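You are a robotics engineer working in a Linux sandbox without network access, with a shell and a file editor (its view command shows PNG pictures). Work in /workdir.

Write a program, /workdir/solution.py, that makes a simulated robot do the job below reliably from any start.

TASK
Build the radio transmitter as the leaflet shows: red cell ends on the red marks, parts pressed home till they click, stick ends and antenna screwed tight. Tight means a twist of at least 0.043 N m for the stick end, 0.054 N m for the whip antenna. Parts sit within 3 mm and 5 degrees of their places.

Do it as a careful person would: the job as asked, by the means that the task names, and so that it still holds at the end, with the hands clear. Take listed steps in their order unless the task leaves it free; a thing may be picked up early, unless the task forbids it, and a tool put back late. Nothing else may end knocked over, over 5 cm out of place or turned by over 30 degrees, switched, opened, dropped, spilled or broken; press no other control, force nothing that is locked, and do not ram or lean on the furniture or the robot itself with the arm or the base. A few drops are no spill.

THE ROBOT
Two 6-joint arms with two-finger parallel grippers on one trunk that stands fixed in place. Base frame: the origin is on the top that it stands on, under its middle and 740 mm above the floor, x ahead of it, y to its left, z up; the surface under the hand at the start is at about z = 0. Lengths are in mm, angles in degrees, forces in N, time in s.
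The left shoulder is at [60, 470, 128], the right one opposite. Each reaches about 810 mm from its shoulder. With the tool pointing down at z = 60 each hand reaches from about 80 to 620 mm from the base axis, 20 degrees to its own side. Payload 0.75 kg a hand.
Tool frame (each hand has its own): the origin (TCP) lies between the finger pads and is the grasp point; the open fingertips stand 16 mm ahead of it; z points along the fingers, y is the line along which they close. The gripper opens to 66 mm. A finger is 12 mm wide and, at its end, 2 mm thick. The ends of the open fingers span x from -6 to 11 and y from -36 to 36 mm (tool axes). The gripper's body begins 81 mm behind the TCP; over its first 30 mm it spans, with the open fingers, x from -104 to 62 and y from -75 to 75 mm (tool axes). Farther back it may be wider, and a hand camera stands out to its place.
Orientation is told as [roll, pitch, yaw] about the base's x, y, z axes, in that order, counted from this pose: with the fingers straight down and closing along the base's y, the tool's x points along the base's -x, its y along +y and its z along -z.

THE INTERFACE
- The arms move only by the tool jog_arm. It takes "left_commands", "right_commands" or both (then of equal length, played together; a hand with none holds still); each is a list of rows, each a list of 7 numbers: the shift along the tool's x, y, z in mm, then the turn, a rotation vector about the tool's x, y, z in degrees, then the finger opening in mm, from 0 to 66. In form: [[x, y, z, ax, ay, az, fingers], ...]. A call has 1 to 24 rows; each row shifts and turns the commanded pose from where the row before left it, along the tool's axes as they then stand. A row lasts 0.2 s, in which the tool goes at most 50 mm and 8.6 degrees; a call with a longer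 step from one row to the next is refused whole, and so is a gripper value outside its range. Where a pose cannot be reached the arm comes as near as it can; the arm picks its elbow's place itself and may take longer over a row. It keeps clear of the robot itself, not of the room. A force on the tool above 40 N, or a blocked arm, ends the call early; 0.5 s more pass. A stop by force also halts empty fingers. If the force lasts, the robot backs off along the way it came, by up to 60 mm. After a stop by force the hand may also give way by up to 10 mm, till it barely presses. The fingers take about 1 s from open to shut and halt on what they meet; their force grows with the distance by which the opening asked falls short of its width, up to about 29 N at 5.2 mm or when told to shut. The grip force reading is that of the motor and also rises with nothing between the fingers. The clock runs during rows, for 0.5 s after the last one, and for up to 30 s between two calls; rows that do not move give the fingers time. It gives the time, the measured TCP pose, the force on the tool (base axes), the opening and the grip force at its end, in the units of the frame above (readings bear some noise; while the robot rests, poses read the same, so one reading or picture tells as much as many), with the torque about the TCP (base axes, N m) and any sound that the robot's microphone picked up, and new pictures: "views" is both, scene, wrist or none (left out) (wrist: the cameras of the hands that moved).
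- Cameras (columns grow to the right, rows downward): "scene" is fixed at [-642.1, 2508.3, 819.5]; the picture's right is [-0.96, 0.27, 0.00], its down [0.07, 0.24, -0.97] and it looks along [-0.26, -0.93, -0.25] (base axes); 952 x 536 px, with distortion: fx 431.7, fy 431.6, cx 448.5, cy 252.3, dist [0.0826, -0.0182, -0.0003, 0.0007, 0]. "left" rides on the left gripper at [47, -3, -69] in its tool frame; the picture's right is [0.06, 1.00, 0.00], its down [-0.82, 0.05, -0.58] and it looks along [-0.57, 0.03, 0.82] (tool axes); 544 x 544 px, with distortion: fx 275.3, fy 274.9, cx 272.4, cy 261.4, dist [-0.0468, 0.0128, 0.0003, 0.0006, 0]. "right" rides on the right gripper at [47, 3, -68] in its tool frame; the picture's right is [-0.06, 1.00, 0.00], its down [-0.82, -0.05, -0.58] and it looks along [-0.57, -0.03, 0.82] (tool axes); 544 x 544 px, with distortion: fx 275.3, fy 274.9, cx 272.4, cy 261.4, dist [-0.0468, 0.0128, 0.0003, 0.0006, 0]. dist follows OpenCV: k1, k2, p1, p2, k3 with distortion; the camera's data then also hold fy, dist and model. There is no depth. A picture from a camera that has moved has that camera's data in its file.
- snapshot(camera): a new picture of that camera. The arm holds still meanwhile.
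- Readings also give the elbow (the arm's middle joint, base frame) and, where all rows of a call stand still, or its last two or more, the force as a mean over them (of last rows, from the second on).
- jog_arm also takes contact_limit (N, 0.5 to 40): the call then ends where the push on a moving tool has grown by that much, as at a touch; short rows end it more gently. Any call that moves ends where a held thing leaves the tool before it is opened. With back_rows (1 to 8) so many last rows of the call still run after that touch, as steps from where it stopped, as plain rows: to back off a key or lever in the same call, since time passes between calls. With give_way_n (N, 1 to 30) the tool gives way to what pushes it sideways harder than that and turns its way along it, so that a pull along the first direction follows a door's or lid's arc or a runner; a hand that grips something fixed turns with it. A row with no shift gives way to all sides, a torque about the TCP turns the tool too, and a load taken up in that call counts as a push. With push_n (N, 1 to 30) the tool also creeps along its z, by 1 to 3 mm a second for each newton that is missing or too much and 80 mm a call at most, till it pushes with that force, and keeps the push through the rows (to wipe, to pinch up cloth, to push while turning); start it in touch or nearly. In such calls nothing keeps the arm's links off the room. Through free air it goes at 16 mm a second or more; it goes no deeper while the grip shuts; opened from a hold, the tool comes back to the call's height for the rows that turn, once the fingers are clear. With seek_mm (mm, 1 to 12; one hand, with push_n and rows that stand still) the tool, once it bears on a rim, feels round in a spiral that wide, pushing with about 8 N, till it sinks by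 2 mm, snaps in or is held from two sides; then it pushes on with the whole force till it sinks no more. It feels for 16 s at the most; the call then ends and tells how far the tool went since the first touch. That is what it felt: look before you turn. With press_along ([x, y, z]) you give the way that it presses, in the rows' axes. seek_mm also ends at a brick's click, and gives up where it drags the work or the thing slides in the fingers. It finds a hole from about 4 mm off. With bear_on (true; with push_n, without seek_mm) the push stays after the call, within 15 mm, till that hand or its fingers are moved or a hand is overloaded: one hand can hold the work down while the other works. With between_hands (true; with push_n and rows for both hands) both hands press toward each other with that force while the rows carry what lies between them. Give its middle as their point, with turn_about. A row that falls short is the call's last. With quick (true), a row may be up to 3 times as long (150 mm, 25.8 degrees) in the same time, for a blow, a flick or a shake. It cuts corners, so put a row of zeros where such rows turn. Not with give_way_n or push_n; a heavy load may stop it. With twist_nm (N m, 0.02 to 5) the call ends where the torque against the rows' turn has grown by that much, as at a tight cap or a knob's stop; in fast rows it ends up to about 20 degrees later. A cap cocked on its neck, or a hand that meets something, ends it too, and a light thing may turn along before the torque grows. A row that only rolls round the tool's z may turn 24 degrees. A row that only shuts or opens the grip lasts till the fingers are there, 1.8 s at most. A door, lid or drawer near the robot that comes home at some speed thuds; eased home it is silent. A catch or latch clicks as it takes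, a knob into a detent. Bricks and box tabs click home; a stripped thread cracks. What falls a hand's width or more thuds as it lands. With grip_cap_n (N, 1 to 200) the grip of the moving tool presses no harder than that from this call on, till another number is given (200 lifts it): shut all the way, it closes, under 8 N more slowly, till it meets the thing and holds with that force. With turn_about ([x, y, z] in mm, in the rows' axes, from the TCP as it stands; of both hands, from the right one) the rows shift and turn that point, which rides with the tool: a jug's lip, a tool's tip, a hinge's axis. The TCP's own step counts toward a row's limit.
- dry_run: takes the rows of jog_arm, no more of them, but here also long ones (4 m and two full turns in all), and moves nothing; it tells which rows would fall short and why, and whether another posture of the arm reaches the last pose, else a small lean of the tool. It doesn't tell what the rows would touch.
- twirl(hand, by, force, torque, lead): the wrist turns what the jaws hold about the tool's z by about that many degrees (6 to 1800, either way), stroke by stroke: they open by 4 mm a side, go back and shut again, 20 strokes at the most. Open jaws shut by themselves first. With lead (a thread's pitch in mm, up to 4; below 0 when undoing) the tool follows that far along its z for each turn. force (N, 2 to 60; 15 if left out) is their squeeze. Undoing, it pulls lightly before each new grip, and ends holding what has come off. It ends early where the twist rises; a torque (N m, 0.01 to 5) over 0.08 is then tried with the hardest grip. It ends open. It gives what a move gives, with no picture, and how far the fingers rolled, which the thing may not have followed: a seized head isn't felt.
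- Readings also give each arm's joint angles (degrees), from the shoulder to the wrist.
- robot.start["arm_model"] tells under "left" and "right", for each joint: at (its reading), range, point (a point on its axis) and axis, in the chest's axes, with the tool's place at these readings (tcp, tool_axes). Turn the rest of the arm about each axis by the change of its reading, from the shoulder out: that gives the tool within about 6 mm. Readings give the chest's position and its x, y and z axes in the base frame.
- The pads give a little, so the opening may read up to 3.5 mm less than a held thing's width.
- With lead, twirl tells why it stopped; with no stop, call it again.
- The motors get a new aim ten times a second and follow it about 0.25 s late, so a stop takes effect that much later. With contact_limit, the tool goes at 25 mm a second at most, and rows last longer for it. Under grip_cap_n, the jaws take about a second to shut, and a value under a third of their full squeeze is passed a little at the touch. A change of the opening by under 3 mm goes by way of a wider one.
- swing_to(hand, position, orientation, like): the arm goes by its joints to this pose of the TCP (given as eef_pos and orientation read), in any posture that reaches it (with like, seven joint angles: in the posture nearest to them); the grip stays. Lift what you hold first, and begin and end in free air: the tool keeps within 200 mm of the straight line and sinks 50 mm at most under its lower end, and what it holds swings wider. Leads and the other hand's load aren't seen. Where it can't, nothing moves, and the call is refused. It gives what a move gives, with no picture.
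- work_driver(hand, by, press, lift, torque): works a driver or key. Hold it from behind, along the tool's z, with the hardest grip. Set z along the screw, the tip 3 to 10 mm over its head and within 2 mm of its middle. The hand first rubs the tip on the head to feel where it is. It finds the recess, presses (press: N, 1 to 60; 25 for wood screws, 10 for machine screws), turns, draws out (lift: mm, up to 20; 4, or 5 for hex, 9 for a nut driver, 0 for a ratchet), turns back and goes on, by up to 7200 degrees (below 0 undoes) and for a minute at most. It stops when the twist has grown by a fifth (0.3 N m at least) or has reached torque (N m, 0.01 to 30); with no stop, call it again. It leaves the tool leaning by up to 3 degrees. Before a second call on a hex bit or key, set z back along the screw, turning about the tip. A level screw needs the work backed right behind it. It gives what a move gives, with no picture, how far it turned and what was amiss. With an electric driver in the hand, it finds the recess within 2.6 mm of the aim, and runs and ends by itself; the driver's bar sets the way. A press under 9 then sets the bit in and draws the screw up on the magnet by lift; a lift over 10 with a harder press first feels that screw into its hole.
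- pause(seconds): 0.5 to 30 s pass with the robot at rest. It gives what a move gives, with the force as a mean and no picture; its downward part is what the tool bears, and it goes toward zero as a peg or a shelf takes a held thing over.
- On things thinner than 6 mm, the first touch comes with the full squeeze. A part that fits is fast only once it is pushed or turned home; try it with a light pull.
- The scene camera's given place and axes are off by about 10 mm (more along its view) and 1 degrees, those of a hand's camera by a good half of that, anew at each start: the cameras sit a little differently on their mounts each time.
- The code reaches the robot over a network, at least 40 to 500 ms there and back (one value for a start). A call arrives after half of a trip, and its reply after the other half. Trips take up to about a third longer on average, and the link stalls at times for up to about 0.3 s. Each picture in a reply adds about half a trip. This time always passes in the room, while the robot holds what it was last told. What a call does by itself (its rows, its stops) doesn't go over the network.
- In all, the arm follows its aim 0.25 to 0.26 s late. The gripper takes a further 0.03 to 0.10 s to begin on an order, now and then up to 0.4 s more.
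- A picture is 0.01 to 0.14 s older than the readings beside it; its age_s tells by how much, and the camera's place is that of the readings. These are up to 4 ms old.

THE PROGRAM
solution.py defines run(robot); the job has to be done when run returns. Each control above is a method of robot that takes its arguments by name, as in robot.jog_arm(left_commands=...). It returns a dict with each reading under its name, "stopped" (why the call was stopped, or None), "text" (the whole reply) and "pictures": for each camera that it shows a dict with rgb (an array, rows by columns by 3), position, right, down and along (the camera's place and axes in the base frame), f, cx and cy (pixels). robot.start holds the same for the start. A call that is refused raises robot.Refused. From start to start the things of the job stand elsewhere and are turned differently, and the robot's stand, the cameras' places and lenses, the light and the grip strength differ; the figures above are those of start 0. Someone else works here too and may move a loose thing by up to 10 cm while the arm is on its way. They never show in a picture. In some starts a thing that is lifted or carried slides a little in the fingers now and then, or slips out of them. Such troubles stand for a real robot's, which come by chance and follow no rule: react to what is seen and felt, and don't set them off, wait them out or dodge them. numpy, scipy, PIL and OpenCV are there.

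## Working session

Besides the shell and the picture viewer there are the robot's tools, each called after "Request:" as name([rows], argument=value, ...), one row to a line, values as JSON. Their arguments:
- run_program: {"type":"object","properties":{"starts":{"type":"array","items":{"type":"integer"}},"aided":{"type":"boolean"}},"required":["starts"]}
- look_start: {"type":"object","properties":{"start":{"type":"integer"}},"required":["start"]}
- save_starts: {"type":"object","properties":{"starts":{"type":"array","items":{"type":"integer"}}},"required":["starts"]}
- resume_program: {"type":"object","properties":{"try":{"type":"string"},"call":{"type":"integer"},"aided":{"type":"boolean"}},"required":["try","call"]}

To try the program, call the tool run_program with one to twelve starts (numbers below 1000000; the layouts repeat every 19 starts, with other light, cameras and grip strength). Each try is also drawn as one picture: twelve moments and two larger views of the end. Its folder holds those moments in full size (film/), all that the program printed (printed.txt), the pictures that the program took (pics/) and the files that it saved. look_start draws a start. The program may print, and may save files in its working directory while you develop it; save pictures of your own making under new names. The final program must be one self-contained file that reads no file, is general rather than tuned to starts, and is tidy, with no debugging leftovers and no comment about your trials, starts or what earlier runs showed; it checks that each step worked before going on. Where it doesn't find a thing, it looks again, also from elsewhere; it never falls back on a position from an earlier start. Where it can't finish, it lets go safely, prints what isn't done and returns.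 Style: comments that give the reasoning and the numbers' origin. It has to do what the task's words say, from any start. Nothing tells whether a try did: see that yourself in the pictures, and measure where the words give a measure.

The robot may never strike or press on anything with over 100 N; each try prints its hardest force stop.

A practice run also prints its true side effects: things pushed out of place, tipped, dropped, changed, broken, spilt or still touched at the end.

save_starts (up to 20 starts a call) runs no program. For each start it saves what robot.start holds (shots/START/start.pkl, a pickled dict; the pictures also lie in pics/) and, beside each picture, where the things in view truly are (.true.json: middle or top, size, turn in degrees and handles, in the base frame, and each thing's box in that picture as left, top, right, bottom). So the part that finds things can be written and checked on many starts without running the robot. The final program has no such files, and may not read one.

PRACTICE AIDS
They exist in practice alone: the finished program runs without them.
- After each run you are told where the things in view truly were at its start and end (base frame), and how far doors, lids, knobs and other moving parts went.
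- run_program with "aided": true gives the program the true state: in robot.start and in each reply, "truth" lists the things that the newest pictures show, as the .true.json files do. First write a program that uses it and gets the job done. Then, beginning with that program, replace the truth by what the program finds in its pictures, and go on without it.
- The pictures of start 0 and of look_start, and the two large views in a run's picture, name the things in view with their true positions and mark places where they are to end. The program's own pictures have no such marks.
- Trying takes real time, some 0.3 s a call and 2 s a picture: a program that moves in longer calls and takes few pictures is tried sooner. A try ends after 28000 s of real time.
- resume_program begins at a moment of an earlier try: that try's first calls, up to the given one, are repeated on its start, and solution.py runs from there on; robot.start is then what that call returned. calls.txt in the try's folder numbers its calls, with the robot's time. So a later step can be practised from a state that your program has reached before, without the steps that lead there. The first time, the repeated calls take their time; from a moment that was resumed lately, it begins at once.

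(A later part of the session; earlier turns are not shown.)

```bash
cd /workdir && cat src/j_job.py
```

```text
# ---------------------------------------------------------------- the job

# Places to look from, as distance and angle from a shoulder.  They were chosen so that the two
# cameras together see every spot that a hand can reach at least twice.
LOOKOUTS = ((200, 15), (175, 40), (200, 80), (380, 75), (470, 55), (450, 15), (325, 25))
# Views of the case that tell the arm's errors apart: turn of the hand, height and outward lean.
CALIBRATION_VIEWS = ((0, 160, 0), (80, 130, 0), (-80, 130, 0), (0, 125, 20), (150, 140, 5))


def lookout(arm, radius, angle, height=260):
    """The tool upright and facing away from its shoulder; the angle counts toward the table's middle."""
    yaw = -np.sign(arm.chain.shoulder[1]) * angle
    x, y, _ = arm.chain.shoulder + radius * turn(Z * yaw) @ X
    return upright(x, y, height, yaw)


class Job:
    """The whole build: what is known of the table, what the hands are at, and the order of the work."""

    def __init__(self, robot):
        self.arms = [Arm(robot, side) for side in ("left", "right")]
        self.table = Table()
        self.load = None  # the part that is in a hand
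        self.fitting = None  # the part that is in its place but not yet fast

    def park(self, arm):
        rest = lookout(arm, 230, 25, 200)
        if distance(arm.pose, rest) > 20:
            travel(arm, rest, rest=0)

    def call_up(self, arm):
        """One arm works at a time; the other waits at its own side."""
        for other in self.arms:
            if other is not arm:
                self.park(other)

    def look_from(self, arm, pose):
        self.call_up(arm)
        arm.opening = OPEN
        travel(arm, pose, views="wrist")
        return arm.picture()

    def find_tool(self, arm):
        """Measure how the camera sits on its mount, from the fingers in its pictures."""
        for angle in (25, 60, 0):
            arm.opening = OPEN
            views = [(arm.look(lookout(arm, 230, angle, 200)), finger_shape(arm.width))]
            for opening in (40, 15):
                arm.grip(opening)
                views.append((arm.look(), finger_shape(arm.width)))
            fit = find_fingers(arm.chain, views)
            say(arm.side, 'fingers', fit.support)  # DEV
            if fit.support > 0.8:
                arm.chain.errors[MOUNT] = gap(arm.chain.given_mount, inverse(fit.pose))
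                return fit
        raise Trouble(f"the {arm.side} camera does not show the fingers")

    def locate_case(self):
        """Look for the case, first over the middle of the table and then from every lookout."""
        for place, arm in product(((400, 55), (300, 45), *LOOKOUTS), self.arms):
            case = find_case(self.look_from(arm, lookout(arm, *place)), self.table.assembly())
            if case is not None:
                self.table.case = case
                return
        raise Trouble("the case is not to be found")

    def sight_case(self, arm, turned, height, lean):
        """Fit the case in one of the calibration views, leaning out further where the reach requires it."""
        middle = apply(self.table.case, CASE_MIDDLE)
        bearing = arm.bearing(upright(*middle, 0))
        pose = upright(*middle[:2], height, bearing + turned) @ frame(place=-10 * X)
        poses = (leaned(pose, middle, np.cross(turn(Z * bearing) @ X, Z), angle) for angle in range(lean, 45, 3))
        pose = next((pose for pose in poses if arm.stretch(pose) < REACH and arm.posture(pose) is not None), None)
        if pose is None:
            return Fit(np.eye(4))
        picture = self.look_from(arm, pose)
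        trials = [frame(turn(Z * roll)) @ inverse(picture.camera) @ self.table.case for roll in range(-8, 9, 4)]
        # The readings may be 6 degrees off in this view and the one before: 48 mm at this distance.
        starts = search_edges(picture, CASE, trials, grid((X, 48, 4), (Y, 48, 4), (Z, 15, 15)), 5)
        return max((fit_edges(picture, CASE, start, spread(30, 6), reaches=(12, 8, 5, 3, 2)) for start in starts),
                   key=lambda fit: fit.votes, default=Fit(np.eye(4)))

    def calibrate(self):
        """Learn each arm's errors from the case.  It must stand still meanwhile, or this starts over."""
        fingers = {arm.chain: self.find_tool(arm) for arm in self.arms[::-1]}
        for _ in range(3):
            self.locate_case()
            sights, misfits = [], [0]
            for arm, view in product(self.arms, CALIBRATION_VIEWS):
                fit = self.sight_case(arm, *view)
                if fit.support > 0.7:
                    sights.append((arm.chain, arm.joints, fit))
                    self.table.case, misfits = calibrate(sights, fingers, self.table.case)
                    arm.take(arm.reply)
                say(arm.side, view, 'sight', fit.support, fit.votes, float(max(misfits)))  # DEV
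            # A misfit is in standard deviations; three views are the fewest that fix an arm's errors.
            if max(misfits) < 2.5 and all(sum(sight[0] is chain for sight in sights) >= 3 for chain in fingers):
                return
        raise Trouble("the arms' readings and the pictures do not agree")

    def survey(self):
        """Find all parts that are still loose; where one is missing, look again from other places."""
        table, charts = self.table, []
        wanted = [kind for kind in LEAFLET for _ in table.free_sites(kind)]
        for further, aside, height in ((0, 0, 260), (-20, 12, 210), (15, -15, 230)):
            for arm, (radius, angle) in product(self.arms, LOOKOUTS):
                charts.append(Chart(self.look_from(arm, lookout(arm, radius + further, angle + aside, height))))
            table.loose = []  # or they would be among the blocks
            table.loose = find_parts(charts, wanted, table.blocks(), table.decoys)
            say('SURVEY', len(table.loose), len(wanted), *['%s %d,%d,%d %.2f;' % (p.kind.name, *p.pose[:2, 3], yaw_of(p.pose), p.score) for p in table.loose])  # DEV
            if len(table.loose) == len(wanted):
                break
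            table.decoys = []  # one of them may have been the real part after all
        table.clutter = Clutter(charts, table.blocks())

    def see_part(self, picture, part):
        """Measure a loose part from close by.  From afar its front may have been mistaken."""
        fit = match(picture, part.stance, part.spot(), 12)
        keep('pick', None, part.kind.name, fit.pose, None, None)  # DEV
        say('   part', fit.support, fit.votes, gap(part.pose, picture.camera @ fit.pose))  # DEV
        if fit.support > 0.55:
            part.pose = picture.camera @ fit.pose
        return fit.support > 0.55

    def approach(self, part, grasp):
        """Hover over a part and measure it; tell whether it is still as it was planned for."""
        arm, planned = grasp.arm, part.pose
        hover = shifted(planned @ grasp.tool, Z * part.kind.hover)
        self.call_up(arm)
        arm.opening = grasp.width + 2 * PLAY
        travel(arm, arm.pulled_in(hover), views="wrist")
        if not self.see_part(arm.picture(), part):
            # Glare can blot it out, but not from another side as well.
            if not self.see_part(arm.look(arm.pulled_in(shifted(hover, Z * 25 + hover[:3, 0] * 35))), part):
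                self.table.decoys.append(part)
                raise Trouble(f"the {part.kind.name} is not where it was")
        change = gap(planned, part.pose)
        return np.hypot(*change[:2]) < 10 and abs(change[5]) < 12

    def fetch(self, kind):
        """Bring a part of this kind into a hand that can set it in its place; return its pose there."""
        table = self.table
        for _ in range(TRIES):
            plan, part = min(((Planner(table, self.arms, part, site).best(), part) for part in table.loose
                              if part.kind is kind for site in table.free_sites(kind)),
                             key=lambda entry: entry[0].cost, default=(None, None))
            if part is None or plan.grasp is None:
                raise Trouble(f"no {kind.name} is within reach")
            say('PLAN', kind.name, part.pose[:2, 3], plan.grasp.arm.side, plan.grasp.yaw, plan.grasp.lean, plan.cost, 'relay' if plan.relay else '', plan.goal[:2, 3], yaw_of(plan.goal))  # DEV
            if not self.approach(part, plan.grasp):
                continue
            arm, load = plan.grasp.arm, pick(part, plan.grasp)
            load.check()
            self.load = load
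            load.see(withdraw(arm, kind))
            if not plan.relay:
                return plan.goal
            self.see_part(set_down(load, plan.goal), part)
            self.load = None
        raise Trouble(f"the {kind.name} does not get to the case")

    def place(self, kind):
        """Fetch a part and leave it in its place."""
        goal = self.fetch(kind)
        fitting = Fitting(self.table, self.load.grasp, goal)
        try:
            snapped = fitting.enter(self.load)
        except Trouble:
            if self.load.held() or distance(self.load.place, fitting.site) > 10:
                raise
            snapped = False  # it has left the fingers over its place, and may have dropped into it
        self.table.loose.remove(self.load.part)
        self.table.fitted.append(fitting.part)
        self.load, self.fitting = None, None if snapped else fitting
        fitting.leave()

    def secure(self):
        """See that a part which no clip has taken is in its place, and make it fast."""
        fitting, kind = self.fitting, self.fitting.kind
        if kind.turns:  # a screw is turned by the same arm if that can stand upright over it, else by the nearer
            over = upright(*fitting.site[:2, 3], 80, 0)
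            fitting.arm = min(self.arms, key=lambda arm: (max(arm.stretch(over), REACH - 11), arm is not fitting.arm))
        self.call_up(fitting.arm)
        if not fitting.in_place():
            self.table.fitted.remove(fitting.part)
            self.fitting = None
            raise Trouble(f"the {kind.name} has not stayed in its place")
        if kind.turns:
            fitting.screw()
        elif kind.clip:
            say('  NO SNAP', kind.name)  # DEV
            fitting.push_home()
        fitting.leave()
        self.fitting = None

    def free_hands(self):
        """Put down what is held, and rise from a part that is in its place."""
        load = self.load
        if load and load.held():
            set_down(load, Planner(self.table, self.arms, load.part, load.kind.sites[0]).refuge(load.grasp))
        self.load = None
        if self.fitting:
            self.fitting.leave()

    def complete(self, kind):
        """Do one step of the leaflet."""
        for failures in range(TRIES):
            try:
                if failures:  # things may have been moved or have fallen, so all is looked at afresh
                    self.free_hands()
                    self.locate_case()
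                    self.survey()
                while self.fitting or self.table.free_sites(kind):
                    PROXY.save(self)  # DEV
                    if self.fitting:
                        self.secure()
                    else:
                        self.place(kind)
                return
            except Trouble as trouble:
                print(f"Trouble: {trouble}.")
                say('TROUBLE', trouble, [(f.name, f.line[:60]) for f in traceback.extract_tb(trouble.__traceback__)][1:])  # DEV
        raise Trouble(f"the step with the {kind.name} keeps failing")

    def build(self):
        self.calibrate()
        self.survey()
        for kind in LEAFLET:
            self.complete(kind)

    def finish(self):
        """Tell what is not done, and leave the hands empty and clear."""
        undone = [f"{kind.name} not fitted" for kind in LEAFLET for _ in self.table.free_sites(kind)]
        undone += [f"{self.fitting.kind.name} not fast"] if self.fitting else []
        print("Not done: " + ", ".join(undone) + "." if undone else "The transmitter is built.")
        self.free_hands()
        for arm in self.arms:
            arm.grip(max(arm.opening, arm.width + 2 * PLAY))
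            self.park(arm)


def run(robot):
    job = Job(robot)
    for stage in job.build, job.finish:
        try:
            stage()
        except Trouble as trouble:
            print(f"Giving up: {trouble}.")
```

```bash
cd /workdir && cat src/a_geometry.py src/c_shapes.py
```

```text
"""Build the radio transmitter from its kit, in the order of its leaflet.

The arms' readings are off by several mm and degrees, far more than the parts' play, so the hand
cameras lead.  Models of the parts' edges are fitted to their pictures:

1. Views of the fingers and of the case give each camera's mount and each arm's errors.
2. A survey from above finds the loose parts and whatever else is in the way.
3. Each part is measured from close by and gripped.  It is measured again in the fingers, in one
   picture with the case, and let down into its place.  If no grasp serves for both taking and
   placing it, it is set down on the way and gripped anew.
4. Clips are pressed until they are heard to snap.  Screwed parts are turned until the twist
   stops the hand in two grips running.

When a step fails, the hands are freed, everything is looked at afresh and the step is tried again.
"""
from copy import copy
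from dataclasses import dataclass, field
from functools import lru_cache
from itertools import islice, product

import cv2
import numpy as np
from scipy import ndimage
from scipy.spatial.transform import Rotation

# ---------------------------------------------------------------- geometry
# Poses are 4x4 matrices; lengths are in mm, angles in degrees, forces in N.

X, Y, Z = np.eye(3)
FINGERS_DOWN = np.diag([-1.0, 1.0, -1.0])  # the tool's axes at roll = pitch = yaw = 0


def unit(vector):
    vector = np.asarray(vector, float)
    return vector / np.maximum(np.linalg.norm(vector, axis=-1, keepdims=True), 1e-12)


def frame(rotation=np.eye(3), place=(0, 0, 0)):
    pose = np.eye(4)
    pose[:3, :3], pose[:3, 3] = rotation, place
    return pose


def inverse(pose):
    return frame(pose[:3, :3].T, -pose[:3, :3].T @ pose[:3, 3])


def turn(vector):
    """The rotation matrix of a rotation vector."""
    return cv2.Rodrigues(np.radians(np.asarray(vector, float)))[0]


def turn_vector(rotation):
    return Rotation.from_matrix(rotation[:3, :3]).as_rotvec(degrees=True)


def step(change):
    """The pose that three shifts and a rotation vector stand for."""
    return frame(turn(change[3:]), change[:3])


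def gap(start, end):
    """The step from one pose to another, in the axes of the first."""
    between = inverse(start) @ end
    return np.r_[between[:3, 3], turn_vector(between)]


def apply(pose, points):
    return np.asarray(points, float) @ pose[:3, :3].T + pose[:3, 3]


def level(x, y, z=0.0, yaw=0.0):
    """A pose that is turned about the vertical alone."""
    return frame(turn(Z * yaw), (x, y, z))


def yaw_of(pose):
    return np.degrees(np.arctan2(pose[1, 0] - pose[0, 1], pose[0, 0] + pose[1, 1]))


def lean_of(pose):
    return np.degrees(np.arccos(np.clip(abs(pose[2, 2]), 0, 1)))


def shifted(pose, shift):
    return frame(place=shift) @ pose


def leaned(pose, point, axis, angle):
    """A pose turned about an axis through a point."""
    return frame(turn(unit(axis) * angle), point) @ shifted(pose, -np.asarray(point, float))


def upright(x, y, z, yaw):
    """The tool pointing straight down; at yaw 0 its camera is behind it and looks along the base's x."""
    return frame(turn(Z * yaw) @ FINGERS_DOWN, (x, y, z))


def around(axis, shares):
    """Directions at right angles to an axis, at a column of shares of a full turn."""
    first = unit(np.cross(axis, Y if abs(axis[1]) < 0.9 else X))
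    return np.cos(2 * np.pi * shares) * first + np.sin(2 * np.pi * shares) * np.cross(axis, first)


def distance(first, second):
    """How far apart two poses are over the table."""
    return np.linalg.norm(first[:2, 3] - second[:2, 3])


def wrapped(angle, period=360):
    return (angle + period / 2) % period - period / 2


def ramp(value, low, high):
    """0 at low, 1 at high, and no further."""
    return np.clip((value - low) / (high - low), 0, 1)


# ---------------------------------------------------------------- the kit
# Sizes were measured in close pictures of the kit.  A part's origin is the middle of its
# underside.  The case's x runs along its long side, its y toward the row of the antenna.

FLOOR, TIER, DECK = 20.8, 20.4, 30.0  # heights of the pocket floors, the cell tier, the white deck
CASE_SIZE, CASE_MIDDLE = np.array([190, 136, 40]), np.array([0, 6, DECK])


def case_shape():
    shape = Shape(2.0)
    shape.patch(0, 28.5, DECK, 94, 44.5, LIGHT)  # the deck and the foot of its walls
    for out, run in ((94 * X, 44.5 * Y), (-94 * X, 44.5 * Y), (44.5 * Y, 94 * X), (-44.5 * Y, 94 * X)):
        middle = (0, 28.5, TIER) + out
        shape.line(middle - run, middle + run, Z, LIGHT, (unit(out), unit(out)))
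    shape.add(turned_shape((DECK, 38.3), 2.85, YELLOW), level(0, 59))  # the antenna's stud
    shape.patch(0, 12, DECK, 22.4, 17.4, DARK)  # the screen's pocket and its gold contact
    shape.patch(0, 12, 20.7, 9.4, 1.7, LIGHT)
    for sign in (-1, 1):
        shape.patch(sign * 56, 16, DECK, 20.4, 20.4, DARK)  # a gimbal's pocket and contact
        shape.patch(sign * 56, 16, 20.7, 9.4, 1.7, LIGHT)
        shape.patch(sign * 78, 59, DECK, 8.4, 7.4, DARK)  # a button's pocket
        shape.patch(sign * 40 + 15, -42, TIER, 6.15, 8.15, RED)  # a cell's red mark
        shape.box((sign * 22.4, sign * 35.6), (-16, 73), (FLOOR, DECK))  # walls, which hide the floors
        shape.box((sign * 76.4, sign * 94), (-16, 51), (FLOOR, DECK))
        shape.box((sign * 73, sign * 77), (-53.2, -30.8), (TIER, 33.5))
    shape.box((-94, 94), (-16, -5.4), (FLOOR, DECK))
    shape.box((-69, 69), (36.4, 73), (FLOOR, DECK))
    shape.box((-7, 7), (-53.2, -30.8), (TIER, 33.5))
    return shape


def block_shape(half_x, half_y, height, tint, spacing=1.0):
    shape = Shape(spacing)
    shape.box((-half_x, half_x), (-half_y, half_y), (0, height), tint)
    return shape


def turned_shape(heights, radii, tint, rims=(True, True)):
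    shape = Shape(0.7)
    shape.cone(Z * heights[0], Z * heights[1], radii, tint, rims)
    return shape


def screen_shape():
    shape = block_shape(21.75, 16.8, 20.1, DARK)
    shape.patch(0, 3.2, 20.5, 18.6, 10.65, LIGHT)  # the display, and the three keys that tell its front
    for x, tint in ((-12.4, RED), (0, LIGHT), (12.4, LIGHT)):
        shape.patch(x, -12.15, 20.5, 3.6, 2.65, tint)
    return shape


def button_shape():
    shape = block_shape(7.7, 6.75, 20.2, GREEN, 0.7)
    shape.cone(Z * 20.2, Z * 26.2, 3.2, DARK, rims=(False, True))  # the knob and its collar
    shape.ring(Z * 22.8, 5.0, -GREEN)
    return shape


def gimbal_shape():
    shape = block_shape(19.9, 19.9, 21, DARK)
    shape.cone(Z * 21, Z * 25.3, 11)  # the boss, the stick and its threaded end
    shape.ring(Z * 25.3, 11, LIGHT)
    shape.cone(Z * 28, Z * 36, 4, ANY, rims=(False, False))
    shape.cone(Z * 36, Z * 46, 2, ANY, rims=(False, False))
    return shape


def bezel_shape():
    shape = block_shape(25.75, 25.75, 16.3, BLUE)
    shape.ring(Z * 16.3, 15.95, -BLUE)
    return shape


def cell_shape():
    shape, axis = Shape(), Z * 8.8
    shape.cone(axis - 32.7 * X, axis + 19.6 * X, 8.8, PURPLE, rims=(True, False))
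    shape.cone(axis + 19.6 * X, axis + 30.8 * X, 8.8, RED, rims=(False, True))  # a nub stands out from it
    shape.band(axis + 19.6 * X, 8.8, unit([0.4, 0, -1]), X)  # from purple to red
    return shape


def cover_shape():
    shape = block_shape(80.8, 14.5, 21.1, ANY, 1.5)  # in the hand's shadow the table is no lighter than it
    for x in range(-12, 13, 4):  # its grille
        shape.patch(x, 0, 21.9, 0.85, 9.9, DARK)
    shape.repeats = [X * x for x in (-8, -4, 4, 8)]
    return shape


def antenna_shape(in_holder=False):
    shape = turned_shape((28, 84), (6.3, 4.1), DARK, rims=(False, True))
    shape.cone(Z * 14.8, Z * 28, 6.3)
    if in_holder:
        shape.cone(Z * -5, Z * 0, 18.2, ANY, rims=(True, False))
        shape.cone(Z * 0, Z * 14.8, 12)
        shape.ring(Z * 14.8, 12, LIGHT)
        shape.ring(Z * 14.8, 8.25, DARK)
    else:
        shape.cone(Z * 0, Z * 14.8, 6.8, YELLOW, rims=(True, False))
        shape.band(Z * 14.8, 6.8, unit([-1, -0.8, -0.2]), Z)  # from its brass foot to the black whip
    return shape


@dataclass(eq=False)
class Kind:
    """One sort of part, and how it goes onto the case."""
    name: str
    shape: Shape
    size: tuple  # length, width and height of its body
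    symmetry: int  # the turn after which it looks the same; 0 if it is round
    grip: float  # the fingertips' height over its underside: they must clear the case
    sites: list  # where its middle belongs on the case
    # Heights of its underside: where it lands beside its place, below which it is surely in its
    # place, and where it is home (for a screw: where its thread begins).
    rim: float
    gate: float
    seat: float
    stem: float = 0.0  # the height of a knob or stick that stands on its body
    clip: bool = True  # whether it clicks home; a gimbal is held by its bezel instead
    turns: int = 0  # of its thread, if it is screwed on
    twist: float = 0.0  # N m that count as tight, by the task

    @property
    def top(self):
        return max(self.size[2], self.stem)

    @property
    def lift(self):
        """How far the fingers rise from their grip to be clear of its top."""
        return self.top - self.grip + 6

    @property
    def hover(self):
        """How far they rise for the camera to see all of it."""
        return max(self.lift + 8, 40)


def pair(x, y):
    return [(-x, y), (x, y)]


SCREEN = Kind("screen", screen_shape(), (44, 34, 21), symmetry=360, grip=13,
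              sites=[(0, 12)], rim=DECK, gate=28.3, seat=FLOOR)
BUTTON = Kind("button", button_shape(), (16, 14, 20), symmetry=180, grip=13,
              sites=pair(78, 59), rim=DECK, gate=28, seat=FLOOR, stem=27)
WHEEL = Kind("wheel", turned_shape((0, 14.4), 8.45, YELLOW), (17, 17, 15), symmetry=0, grip=4,
             sites=pair(42, 59), rim=40, gate=36.5, seat=31)
CELL = Kind("cell", cell_shape(), (65, 17.5, 17.5), symmetry=360, grip=3.5,  # its red end is at +x, as the marks are
            sites=pair(40, -42), rim=33.5, gate=27.3, seat=FLOOR)
COVER = Kind("cover", cover_shape(), (161, 29, 22), symmetry=180, grip=10,
             sites=[(0, -42)], rim=34.5, gate=30, seat=19.8)
GIMBAL = Kind("gimbal", gimbal_shape(), (40, 40, 21), symmetry=90, grip=13,
              sites=pair(56, 16), rim=DECK, gate=27, seat=FLOOR, stem=46, clip=False)
BEZEL = Kind("bezel", bezel_shape(), (52, 52, 16), symmetry=90, grip=5,
             sites=pair(56, 16), rim=41, gate=36, seat=30.4)
END = Kind("stick end", turned_shape((0, 14.7), 6.85, RED), (14, 14, 15), symmetry=0, grip=4,
           sites=pair(56, 16), rim=66, gate=64.3, seat=62.3, clip=False, turns=6, twist=0.043)
ANTENNA = Kind("antenna", antenna_shape(), (13, 13, 85), symmetry=0, grip=20,
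               sites=[(0, 59)], rim=39, gate=36.3, seat=33, clip=False, turns=4, twist=0.054)
LEAFLET = [SCREEN, BUTTON, WHEEL, CELL, COVER, GIMBAL, BEZEL, END, ANTENNA]  # its steps, in order
CASE = case_shape()


@dataclass(eq=False)
class Stance:
    """A way in which a part may be found on the table."""
    kind: Kind
    colour: tuple  # direction (degrees) and distance of its colour from the table's; None for grey
    shape: Shape = None
    size: tuple = None
    rest: np.ndarray = field(default_factory=frame)  # its pose if it stood at the table's origin
    afar: Shape = None  # its shape without the details that only close pictures show

    def __post_init__(self):
        self.shape, self.size = self.shape or self.kind.shape, self.size or self.kind.size
        self.afar = self.afar or self.shape


# The largest come first, so that a cell's red end is not taken for a stick end.
# The colours are the parts' medians in the COLOUR_PLANE of a chart.
STANCES = [Stance(COVER, None, afar=block_shape(80.8, 14.5, 21.1, DARK, 1.5)),
           Stance(BEZEL, (-114, 0.66)),
           Stance(SCREEN, None),
           Stance(GIMBAL, None),
           Stance(CELL, (-72, 0.46)),
           Stance(ANTENNA, (64, 0.17), antenna_shape(in_holder=True), (32, 32, 20), rest=level(0, 0, 5)),
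           Stance(WHEEL, (84, 0.62)),
           Stance(BUTTON, (179, 0.4), afar=block_shape(7.7, 6.75, 20.2, unit(GREEN + DARK / 2))),
           Stance(END, (33, 0.7)),
           Stance(ANTENNA, (72, 0.3))]
STANDING = {stance.kind: stance for stance in STANCES}  # how each is left when it is set down


# ---------------------------------------------------------------- the gripper
# Opening, tips, body and camera are from the robot's description, the fingers' outline from pictures.

OPEN = 66.0
TIP = 16.0  # the fingertips stand this far ahead of the TCP
PAD_MIDDLE = 2.5  # along the tool's x, near the tips


def finger_lines(width):
    """For each finger: its upper outline and its lower inner edge, both from the tip backward."""
    lines = np.array([[(8.0, 2.1, 16), (16.25, 19.8, -25)], [(-1.0, -0.25, 16), (-16.05, 3.95, -25)]])
    return [(sign, (lines + Y * width / 2) * (1, sign, 1)) for sign in (-1, 1)]


def finger_shape(width):
    shape = Shape(1.5)
    for sign, (upper, lower) in finger_lines(width):
        up, down = upper[1] - upper[0], lower[1] - lower[0]
        tip = np.array([3.5, sign * (width / 2 - 0.2), 14.9])
        shape.line(upper[0] + 0.06 * up, upper[0] + 0.7 * up, -X - Z, DARK, (X, X))
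        shape.line(lower[0] + 0.03 * down, lower[0] + 1.2 * down, sign * Y, DARK, (X, X))
        shape.line(tip + 4.5 * X, tip - 4.5 * X, sign * Y, DARK, (X, X))
    return shape


def mask_fingers(picture, tool, width):
    """Mark what the fingers and their brackets cover; the tool's pose is in the camera's frame."""
    covered = np.zeros_like(picture.free)
    for sign, lines in finger_lines(width):
        outer, inner = (picture.project(apply(tool, np.linspace(a, a + 1.6 * (b - a), 30))) for a, b in lines)
        # The brackets spread sideways from 40 px below the tips.
        shoulder = outer[outer[:, 1] < outer[0, 1] + 40]
        border = picture.centre[0] + sign * 1000
        polygon = np.r_[shoulder, [(border, shoulder[-1, 1]), (border, 1500), (inner[-1, 0], 1500)], inner[::-1]]
        cv2.fillPoly(covered, [polygon.round().astype(np.int32)], 1)
    picture.free = 1 - cv2.dilate(covered, np.ones((7, 7)))


@lru_cache
def gripper_points(opening):
    """Points on the outside of the fingers, the camera and the gripper's body, in the tool's frame."""
    back = np.array([0, 4, 9, 15, 22, 30, 41, 55, 70, 85])[:, None, None]
    edges = np.array([(-1.4, 0, TIP), (-1.4, 2, TIP), (3.4, 2, TIP), (8.2, 2, TIP), (8.2, 0, TIP)])
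    flare = np.array([(-0.36, 0, -1), (-0.36, 0.43, -1), (0, 0.43, -1), (0.2, 0.43, -1), (0.2, 0, -1)])
    finger = (edges + back * flare).reshape(-1, 3) + Y * opening / 2
    camera = (47, 0, -55) + grid((X, 15, 15), (Y, 24, 12))
    body = (-21, 0, -81) + grid((X, 83, 13.8), (Y, 75, 15))
    return np.r_[finger, finger * (1, -1, 1), camera, body]
```

```bash
cd /workdir && cat src/e_arm.py src/g_table.py; cat dev/final.sh dev/cells.py
```

```text
# ---------------------------------------------------------------- one arm

REACH, FULL_REACH = 597.0, 603.0  # from shoulder to wrist: as planned for, and at a pinch; it is straight at 606
# By how much each joint comes to rest short of its command, going down and going up in angle,
# and what the arm's weight adds to that at the shoulder: the means of the readings in free air.
LAG = np.array([[-0.15, -0.75, -0.85, -0.1, -0.2, -0.1], [0.15, 0.2, -0.05, 0.15, 0.25, 0.2]])
WEIGHT_LAG = np.outer([-2.2, -0.8], np.eye(6)[1])
STILL = np.array([0.02, 0.03, 0.04, 0.06, 0.06, 0.15])  # joint errors worth about 0.2 mm at the tool
STIFFNESS = np.array([0.75, 4.63, 3.96, 1.37, 0.65, 0.18])  # N m per degree, from the joints' give under load
HOLD = np.zeros(6)  # a row that stands still
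HARDEST_GRIP = 200  # as a cap on the grip, this lifts it
CALL_ROWS, ROW_SHIFT, ROW_TURN, ROW_ROLL = 24, 49, 8.4, 23.5  # just within the limits of jog_arm


class Trouble(Exception):
    """A step did not work out; whoever asked for it may try it another way."""


class Arm:
    """Moves one arm to true poses, in spite of its friction, and takes its pictures."""

    def __init__(self, robot, side):
        self.robot, self.side, self.chain = robot, side, Chain(robot.start, side)
        self.wrist_in_tool = apply(inverse(self.chain.tool_at_home), self.chain.points[4])
        self.clockwise = -np.sign(self.chain.axes[5, 2])  # the last joint's sense; the arms mirror each other
        self.opening = OPEN
        self.aim = None  # the commanded joint angles, where they are known
        self.learnt = np.zeros_like(LAG)  # what this arm's lags have over the mean ones
        self.rising = np.zeros(6, int)  # the way that each joint went last, as a row of LAG
        self.sounds = ""  # all that was heard since this was last emptied
        self.take(robot.start)

    def take(self, reply):
        """Note a reply.  The pose is read ten times finer than the joints, so they come from it."""
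        self.reply, self.width = reply, reply[self.side + "_width"]
        self.sounds += str(reply.get("heard") or "")
        rough = np.array(reply[self.side + "_joint angles"])[JOINTS]
        fine = self.chain.solve(read_pose(reply, self.side), rough, self.chain.told)
        self.joints = rough if fine is None else fine
        self.pose = self.chain.true(self.joints)
        return reply

    def stretch(self, pose):
        """The distance from the shoulder to the wrist."""
        return np.linalg.norm(apply(pose, self.wrist_in_tool) - self.chain.shoulder)

    def bearing(self, pose):
        """The compass direction from the shoulder to the wrist."""
        x, y, _ = apply(pose, self.wrist_in_tool) - self.chain.shoulder
        return np.degrees(np.arctan2(y, x))

    def roll(self, pose):
        """Roughly the last joint's angle at a pose."""
        return self.clockwise * wrapped(self.bearing(pose) - yaw_of(pose @ frame(FINGERS_DOWN)))

    def pulled_in(self, pose, stretch=REACH - 8):
        """The pose, moved toward the shoulder over the table as far as the reach requires."""
        x, y, z = apply(pose, self.wrist_in_tool) - self.chain.shoulder
        excess = np.hypot(x, y) - np.sqrt(max(stretch ** 2 - z ** 2, 0))
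        return shifted(pose, -unit((x, y, 0)) * max(excess, 0))

    def leaned_out(self, pose):
        """The pose, with its fingertips kept and its wrist leaned toward the shoulder as the reach requires."""
        axis = np.cross(turn(Z * self.bearing(pose)) @ X, Z)
        options = (leaned(pose, apply(pose, Z * (TIP - 4)), axis, lean) for lean in np.arange(0, 40, 0.5))
        return next((option for option in options if self.stretch(option) < REACH - 1), pose)

    def posture(self, pose):
        """The elbow-up joint angles for a pose, or None if it is out of reach."""
        if self.stretch(pose) > FULL_REACH:
            return None
        seed = np.array([self.bearing(pose) * self.chain.axes[0, 2], 20, 70, 0, 80, self.roll(pose)])
        joints = self.chain.solve(pose, seed, self.chain.true)
        low, high = self.chain.ranges.T
        return None if joints is None or (joints < low + 3).any() or (joints > high - 3).any() else joints

    def call(self, control, **arguments):
        try:
            return self.take(control(**arguments))
        except self.robot.Refused as refusal:
            self.aim = None
            raise Trouble(f"a move of the {self.side} arm was refused: {refusal}") from None

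    def jog(self, steps, **options):
        """Send steps of the tool as rows, with the fingers at their present opening."""
        rows = [[*map(float, change), float(self.opening)] for change in steps]
        return self.call(self.robot.jog_arm, **{self.side + "_commands": rows}, **options)

    def lags(self, joints):
        return LAG + WEIGHT_LAG * self.chain.levers(joints) + self.learnt

    def regain_aim(self):
        """A call that is stopped leaves the command somewhere unknown; a swing sets it anew."""
        self.aim = self.joints + self.lags(self.joints)[self.rising, range(6)]
        told = self.chain.told(self.aim)
        angles = Rotation.from_matrix(told[:3, :3] @ FINGERS_DOWN).as_euler("xyz", degrees=True)
        self.call(self.robot.swing_to, hand=self.side, position=told[:3, 3].tolist(),
                  orientation=angles.tolist(), like=np.insert(self.aim, 2, 0).tolist())

    def follow(self, aims, rest, views="none"):
        """Command joint angles one after the other, as rows within the limits of a row."""
        steps, last = [], self.chain.told(self.aim)
        for pose in map(self.chain.told, aims):
            change = gap(last, pose)
            parts = int(max(np.linalg.norm(change[:3]) / ROW_SHIFT, np.linalg.norm(change[3:]) / ROW_TURN)) + 1
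            poses = [last @ step(change * k / parts) for k in range(parts + 1)]
            steps += [gap(a, b) for a, b in zip(poses, poses[1:])]
            last = pose
        steps += [HOLD] * rest
        self.aim = None
        while steps:
            rows, steps = steps[:CALL_ROWS], steps[CALL_ROWS:]
            reply = self.jog(rows, views="none" if steps else views)
            if reply["stopped"] or "out of reach" in reply["text"]:
                raise Trouble(f"the {self.side} arm fell short: {reply['stopped'] or 'out of reach'}")
        self.aim = aims[-1]

    def path(self, targets, paces):
        """Joint angles along straight lines through the targets, a row apart."""
        path, start = [], self.joints
        for target, pace in zip(targets, np.broadcast_to(paces, len(targets))):
            end = self.posture(target)
            if end is None:
                raise Trouble("a pose is out of reach")
            origin, swing = self.chain.true(start), end - start
            turning = np.linalg.norm(gap(origin, self.chain.true(start + swing / 10))[3:]) * 10
            run = target[:3, 3] - origin[:3, 3]
            count = int(max(np.linalg.norm(run) / pace, turning / 6.5)) + 1  # leaves room for the lags
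            for share in np.arange(1, count) / count:
                between = frame(self.chain.true(start + share * swing)[:3, :3], origin[:3, 3] + share * run)
                joints = self.chain.solve(between, start + share * swing, self.chain.true)
                path.append(start + share * swing if joints is None else joints)
            path.append(end)
            start = end
        return path

    def move(self, *targets, pace=40, rest=3, views="none", free=True):
        """Go through the targets, at mm a row.  Each joint is commanded past its goal by its lag.

        The lags are learnt from each move through free air.  Three rows of rest let the arm settle.
        """
        if self.aim is None:
            self.regain_aim()
        if distance(self.pose, targets[-1]) > 100:
            self.learnt /= 2  # it was learnt for another posture
        aims, goal, turned_at = [self.aim], self.joints.copy(), self.joints.copy()
        for joints in self.path(targets, pace):
            moving = np.abs(joints - goal) > STILL
            rising = np.where(moving, joints > goal, self.rising).astype(int)
            turned_at = np.where(rising != self.rising, goal, turned_at)
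            goal, self.rising = np.where(moving, joints, goal), rising
            aims.append(np.where(moving, goal + self.lags(goal)[rising, range(6)], aims[-1]))
        before = self.joints  # DEV
        self.follow(aims[1:], rest, views)
        keep('move', self.side, dict(aims=np.array(aims), before=before, joints=self.joints, goal=goal, rising=self.rising, turned_at=turned_at, free=free, rest=rest, levers=self.chain.levers(goal), learnt=self.learnt, miss=self.miss(targets[-1]), width=self.width, opening=self.opening), None, None, None)  # DEV
        if free and rest >= 3:
            # What a joint lacks tells most about the way that it went, and something about the other.
            lacking = np.clip(self.aim - self.joints - self.lags(goal)[self.rising, range(6)], -0.8, 0.8)
            shares = np.where(np.arange(2)[:, None] == self.rising, 0.7, 0.45)
            self.learnt = np.clip(self.learnt + shares * lacking * (np.abs(goal - turned_at) > STILL), -1.5, 1.5)

    def miss(self, target):
        """How far the fingertips are from where they should be: sideways, in height, in lean."""
        offset = apply(self.pose, Z * TIP) - apply(target, Z * TIP)
        return np.hypot(*offset[:2]), abs(offset[2]), lean_of(inverse(self.pose) @ target)

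    def near(self, target, within):
        return np.less(self.miss(target), within).all()

    def settle(self, target, within, tries=3):
        """Go to a pose nearby, and correct until the readings agree with it."""
        for _ in range(tries):
            if not self.near(target, within):
                self.move(target, pace=8)

    def bear(self, force, point, rest=3):
        """Press straight down at a point: each joint is commanded to give its share of the load.

        A deeper command along a straight line would push sideways too, as the arm gives unevenly.
        """
        if self.aim is None:
            self.regain_aim()
        _, points, axes = self.chain.links(self.chain.bent(self.joints))
        torques = np.cross(axes, point - points) @ (-Z * force) / 1000
        aim = self.joints + self.lags(self.joints).mean(0) + torques / STIFFNESS
        self.follow(np.linspace(self.aim, aim, 4)[1:], rest)

    def spin(self, roll, pace=ROW_ROLL, **options):
        """Set the fingers, then turn the last joint alone; tell whether that was stopped."""
        if self.aim is None:
            self.regain_aim()
        aim, self.aim = self.aim, None
        angle = roll - self.clockwise * aim[5]
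        rows = min(int(abs(angle) / pace) + 1, CALL_ROWS - 2)
        if self.jog([HOLD] + [np.r_[0, 0, 0, Z * angle / rows]] * rows + [HOLD], **options)["stopped"]:
            self.regain_aim()  # at once, as the arm sags without the lead on its command
            return True
        self.aim, self.rising[5] = np.r_[aim[:5], self.clockwise * roll], self.clockwise * angle > 0
        return False

    def grip(self, opening, squeeze=HARDEST_GRIP):
        """Move the fingers alone; such a row lasts till they are there."""
        self.opening = min(opening, OPEN)
        self.jog([HOLD], grip_cap_n=squeeze)

    def picture(self):
        """The picture that came with the last reply, with the camera's true pose."""
        picture = Picture(self.reply["pictures"][self.side])
        picture.camera = self.pose @ self.chain.mount()
        mask_fingers(picture, inverse(self.chain.mount()), self.width)
        return picture

    def look(self, *targets, **options):
        """Take a picture, after going through the targets if there are any."""
        if targets:
            self.move(*targets, views="wrist", **options)
        else:
            self.jog([HOLD], views="wrist")
        return self.picture()


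def find_fingers(chain, views):
    """Where the tool is in its camera's frame, from pictures of the fingers at several openings."""
    expected, prior = inverse(chain.given_mount), spread(15, 0.7)

    def refine(pose):
        for reaches in ((12, 8, 5), (5, 3), (2, 2)):
            result = Fit(pose)
            for picture, shape in views:
                centre = pose if result.votes else frame(expected[:3, :3], pose[:3, 3])
                fit = fit_edges(picture, shape, pose, prior + result.information, centre, reaches)
                result = Fit(fit.pose, result.support + fit.support / len(views), result.votes + fit.votes,
                             result.information + fit.information)
                pose = fit.pose
        return result

    for picture, _ in views:
        picture.free[:] = 1
    # Dark things behind a finger can mislead the search in one picture, so each has its try.
    shifts = grid((X, 14, 2), (Y, 14, 2), (Z, 33, 3))  # nearly three times the spread of the mount
    return max((refine(search_edges(picture, shape, [expected], shifts, 6)[0]) for picture, shape in views),
               key=lambda fit: fit.support)


# ---------------------------------------------------------------- what lies where

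# The robot's own parts on the table, as blocks: x, y, yaw, half length, half width, height.
STAND = [(0, 0, 0, 58, 58, 48), (0, 0, 0, 36, 36, 400), (60, 470, 0, 85, 85, 180), (60, -470, 0, 85, 85, 180)]


@dataclass(eq=False)
class Part:
    kind: Kind
    pose: np.ndarray  # in the base frame; in the case's once it is fitted
    stance: Stance = None  # while it is loose

    def spot(self):
        """The level pose on the table at which it is loose."""
        pose = self.pose @ inverse(self.stance.rest)
        return level(*pose[:2, 3], 0, yaw_of(pose))

    def blocks(self, parent=np.eye(4)):
        """Its body, and the knob or stick on it."""
        pose, (length, width, height) = parent @ self.pose, self.kind.size
        x, y, z = pose[:3, 3]
        return [(x, y, yaw_of(pose), length / 2, width / 2, z + height), (x, y, 0, 4, 4, z + self.kind.top)]


def clearance(points, blocks):
    """The least distance of some points from some blocks; below 0 if one is inside."""
    x, y, yaw, half_x, half_y, top = np.transpose(blocks)
    east, north = points[:, :1] - x, points[:, 1:2] - y
    cosine, sine = np.cos(np.radians(yaw)), np.sin(np.radians(yaw))
    out = np.stack([np.abs(east * cosine + north * sine) - half_x, np.abs(north * cosine - east * sine) - half_y,
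                    points[:, 2:] - top])
    return (np.linalg.norm(np.maximum(out, 0), axis=0) + np.minimum(out.max(0), 0)).min()


class Table:
    """The case, the parts on it, the parts still loose and whatever else is in the way."""

    def __init__(self):
        self.case = None
        self.loose, self.fitted = [], []
        self.decoys = []  # taken for parts from afar, but not borne out from close by
        self.clutter = Clutter()

    def free_sites(self, kind):
        taken = [tuple(part.pose[:2, 3]) for part in self.fitted if part.kind is kind]
        return [site for site in kind.sites if site not in taken]

    def assembly(self, without=None):
        """The case's shape with the parts that are on it."""
        shape = Shape(CASE.spacing)
        for part in self.fitted:
            if part is not without:
                shape.add(part.kind.shape, part.pose)
        shape.edges = shape.edges[shape.edges[:, 0, 2] > DECK + 1]  # lower ones are lost in pockets and shadows
        return shape.add(CASE, np.eye(4))

    def see_case(self, picture, part, pose):
        """The case's pose as a close picture shows it, with the arm's present error in it.

        The part that is being fitted, at the given pose, only hides things.
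        """
        shape = self.assembly(part).add(part.kind.shape, inverse(self.case) @ pose, edges=False)
        view = inverse(picture.camera) @ self.case
        trials = [view @ level(0, 0, z) for z in (-1, 0, 1)]
        starts = search_edges(picture, shape, trials, grid((view[:3, 0], 8, 1), (view[:3, 1], 8, 1)), 3)
        prior = spread((5, 5, 0.6), (0.1, 0.1, 2))  # it slides and turns when pushed, but stays on the table
        fit = max((fit_edges(picture, shape, start, prior, view) for start in [view, *starts]),
                  key=lambda one: one.votes)
        seen = picture.camera @ fit.pose
        keep('case', None, [(p.kind.name, p.pose) for p in self.fitted if p is not part], fit.pose, None, None)  # DEV
        say('   case', fit.support, fit.votes, gap(self.case, seen))  # DEV
        if fit.support < 0.3:
            raise Trouble("the case is not where it was")
        self.case = level(*seen[:2, 3], 0, yaw_of(seen))
        return seen

    def blocks(self, without=None, on_case=False):
        """All that the hand must keep clear of; on the case, only what stands above its deck."""
        blocks = STAND + [block for part in self.loose if part is not without for block in part.blocks()]
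        blocks += [block for part in self.fitted if part is not without for block in part.blocks(self.case)]
        if not on_case:
            blocks.append((*apply(self.case, CASE_MIDDLE)[:2], yaw_of(self.case), *CASE_SIZE[:2] / 2, CASE_SIZE[2]))
        return np.array(blocks)

    def room(self, point, without=None):
        """The radius of the bare table round a point."""
        return min(clearance(np.array([[*point[:2], 0]]), self.blocks(without)), self.clutter.room(point))


def match(picture, stance, spot, span):
    """The best fit of a part near a level pose on the table, however it is turned."""
    def fit(start, rise, tilt):
        prior = spread((8, 8, rise), (0.1, tilt, 10 if stance.kind.symmetry else 0.05), inverse(stance.rest))
        return fit_part(picture, shape, start, prior)

    view = inverse(picture.camera)
    shape = stance.afar if picture.camera[2, 3] > 220 else stance.shape  # there a pixel is nearly 1 mm
    period = stance.kind.symmetry or 10
    slim = stance.size[0] > 2 * stance.size[1]  # then its yaw is known but for half a turn
    yaws = [half + yaw for half in range(0, period, 180) for yaw in range(-8, 9, 2)] if slim else range(0, period, 10)
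    trials = [view @ spot @ level(0, 0, 0, yaw) @ stance.rest for yaw in yaws]
    starts = search_edges(picture, shape, trials, grid((view[:3, 0], span, 1.5), (view[:3, 1], span, 1.5)), 2.5)
    best = max((fit(start, 0.25, 0.1) for start in starts), key=lambda one: one.support, default=Fit(trials[0]))
    if stance.kind is CELL and starts:  # it may have rolled onto something thin; all else stands flat
        raised = fit(fit(best.pose, 4, 4).pose, 4, 4)
        if (picture.camera @ raised.pose)[2, 3] > 2 and raised.support > best.support + 0.03:
            return raised
    return best


def examine(charts, stance, spot):
    """Judge a patch by its edges in the nearest pictures (glare can spoil one): support and pose."""
    def remoteness(picture):
        """The distance of the patch's middle; it counts for more if parts of the patch are hidden."""
        seen = apply(inverse(picture.camera) @ spot, points)
        return np.linalg.norm(seen.mean(0)) / (picture.shows(picture.project(seen)).mean() ** 2 + 1e-3)

    half_x, half_y = np.array(stance.size[:2]) / 2
    points = grid((X, half_x, half_x), (Y, half_y, half_y)) + Z * CHART_HEIGHT
    pictures, best = sorted((chart.picture for chart in charts), key=remoteness), (0, spot)
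    for picture in pictures[:3]:
        if best[0] < 0.8 and remoteness(picture) < 1.7 * remoteness(pictures[0]):
            fit = match(picture, stance, spot, 9)
            best = (fit.support, picture.camera @ fit.pose) if fit.support > best[0] else best
    return best


def find_parts(charts, kinds, blocks, decoys=()):
    """Parts of these kinds, for which both colour and edges speak, outside the blocks."""
    def vacant(pose, others):
        return clearance(pose[None, :3, 3], [*blocks, *(block for part in others for block in part.blocks())]) > 6

    parts = []
    for stance in STANCES:
        missing = kinds.count(stance.kind) - sum(part.kind is stance.kind for part in parts)
        sightings, tried = [], []
        taken = parts + [decoy for decoy in decoys if decoy.kind is stance.kind]
        patches = [patch for chart in charts if missing for patch in chart.patches(stance.size, stance.colour)]
        for merit, spot in sorted(patches, key=lambda patch: -patch[0]):
            fresh = len(tried) < 12 and all(distance(spot, other) > 8 for other in tried)
            if fresh and vacant(spot, taken + [part for _, part in sightings]):
                tried.append(spot)
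                support, pose = examine(charts, stance, spot)
                if support > 0.6:
                    sightings.append((merit * support, Part(stance.kind, pose, stance)))
        for score, part in sorted(sightings, key=lambda sighting: -sighting[0]):
            part.score = score  # DEV
            if missing and score > 0.28 and vacant(part.pose, parts):  # colour and edges each over half
                parts.append(part)
                missing -= 1
            elif score: say('    spare', stance.kind.name, round(score, 2), part.pose[:2, 3].round())  # DEV
    return parts


def find_case(picture, shape):
    """The case's pose in the base frame, or None.  The camera's pose may be off by some degrees."""
    view, best = inverse(picture.camera), Fit(np.eye(4))
    shifts = grid((view[:3, 0], 28, 4), (view[:3, 1], 28, 4), (view[:3, 2], 20, 20))
    for _, spot in Chart(picture).patches(CASE_SIZE, None, 3):
        trials = [view @ spot @ level(0, 0, 0, half + yaw) for half in (0, 180) for yaw in range(-8, 9, 4)]
        for start in search_edges(picture, shape, trials, shifts, 4, 2):
            fit = fit_edges(picture, shape, start, spread(30, 6), reaches=(10, 6, 4, 2))
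            best = fit if fit.votes > best.votes else best
    say('   find case', best.support, best.votes)  # DEV
    seen = picture.camera @ best.pose
    return level(*seen[:2, 3], 0, yaw_of(seen)) if best.support > 0.6 and best.votes > 100 else None


#!/bin/bash
# the single-file program: the sources without their development lines
cd /workdir; python - <<'P'
import glob,re
s="\n\n".join(open(f).read().strip("\n")+"\n" for f in sorted(glob.glob('src/[a-y]_*.py')))
s="".join(l for l in s.splitlines(True) if not l.rstrip().endswith("# DEV"))
open('solution.py','w').write(s)
P
python -m py_compile solution.py; grep -n -E "say\(|keep\(|PROXY|DEV" solution.py; wc solution.py; awk 'length>120' solution.py | wc -l
import glob,re,sys,numpy as np
np.set_printoptions(precision=2,suppress=True,linewidth=190)
rows=[]
for f in sorted(sum((glob.glob('/workdir/runs/'+p+'*/log.txt') for p in sys.argv[1:]),[])):
    kind=None;S=[]
    for l in open(f):
        if ' PLAN ' in l: kind=l.split('PLAN ')[1].split(' [')[0];plan=l.split(']')[2].split()[:3];site=l.split('[')[-1].split()[0];S=[]
        if kind!='cell': continue
        m=re.search(r'sink to ([-\d.]+) \[(.*?)\]',l)
        if m: S.append(np.array(m[2].split(),float))
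        m=re.search(r'seen offset \[(.*?)\]',l)
        if m: seen=np.array(m[1].split(),float)
        if 'ENTERED' in l or 'BLOCKED' in l:
            if S: rows.append((S[0][0],f[14:26],l.split()[0],' '.join(plan),site,l.split()[2],' '.join('(%.1f %.1f %.1f)'%tuple(s[:3]) for s in S),seen))
            S=[]
for r in sorted(rows,key=lambda r:r[0]): print(*r[1:])
```

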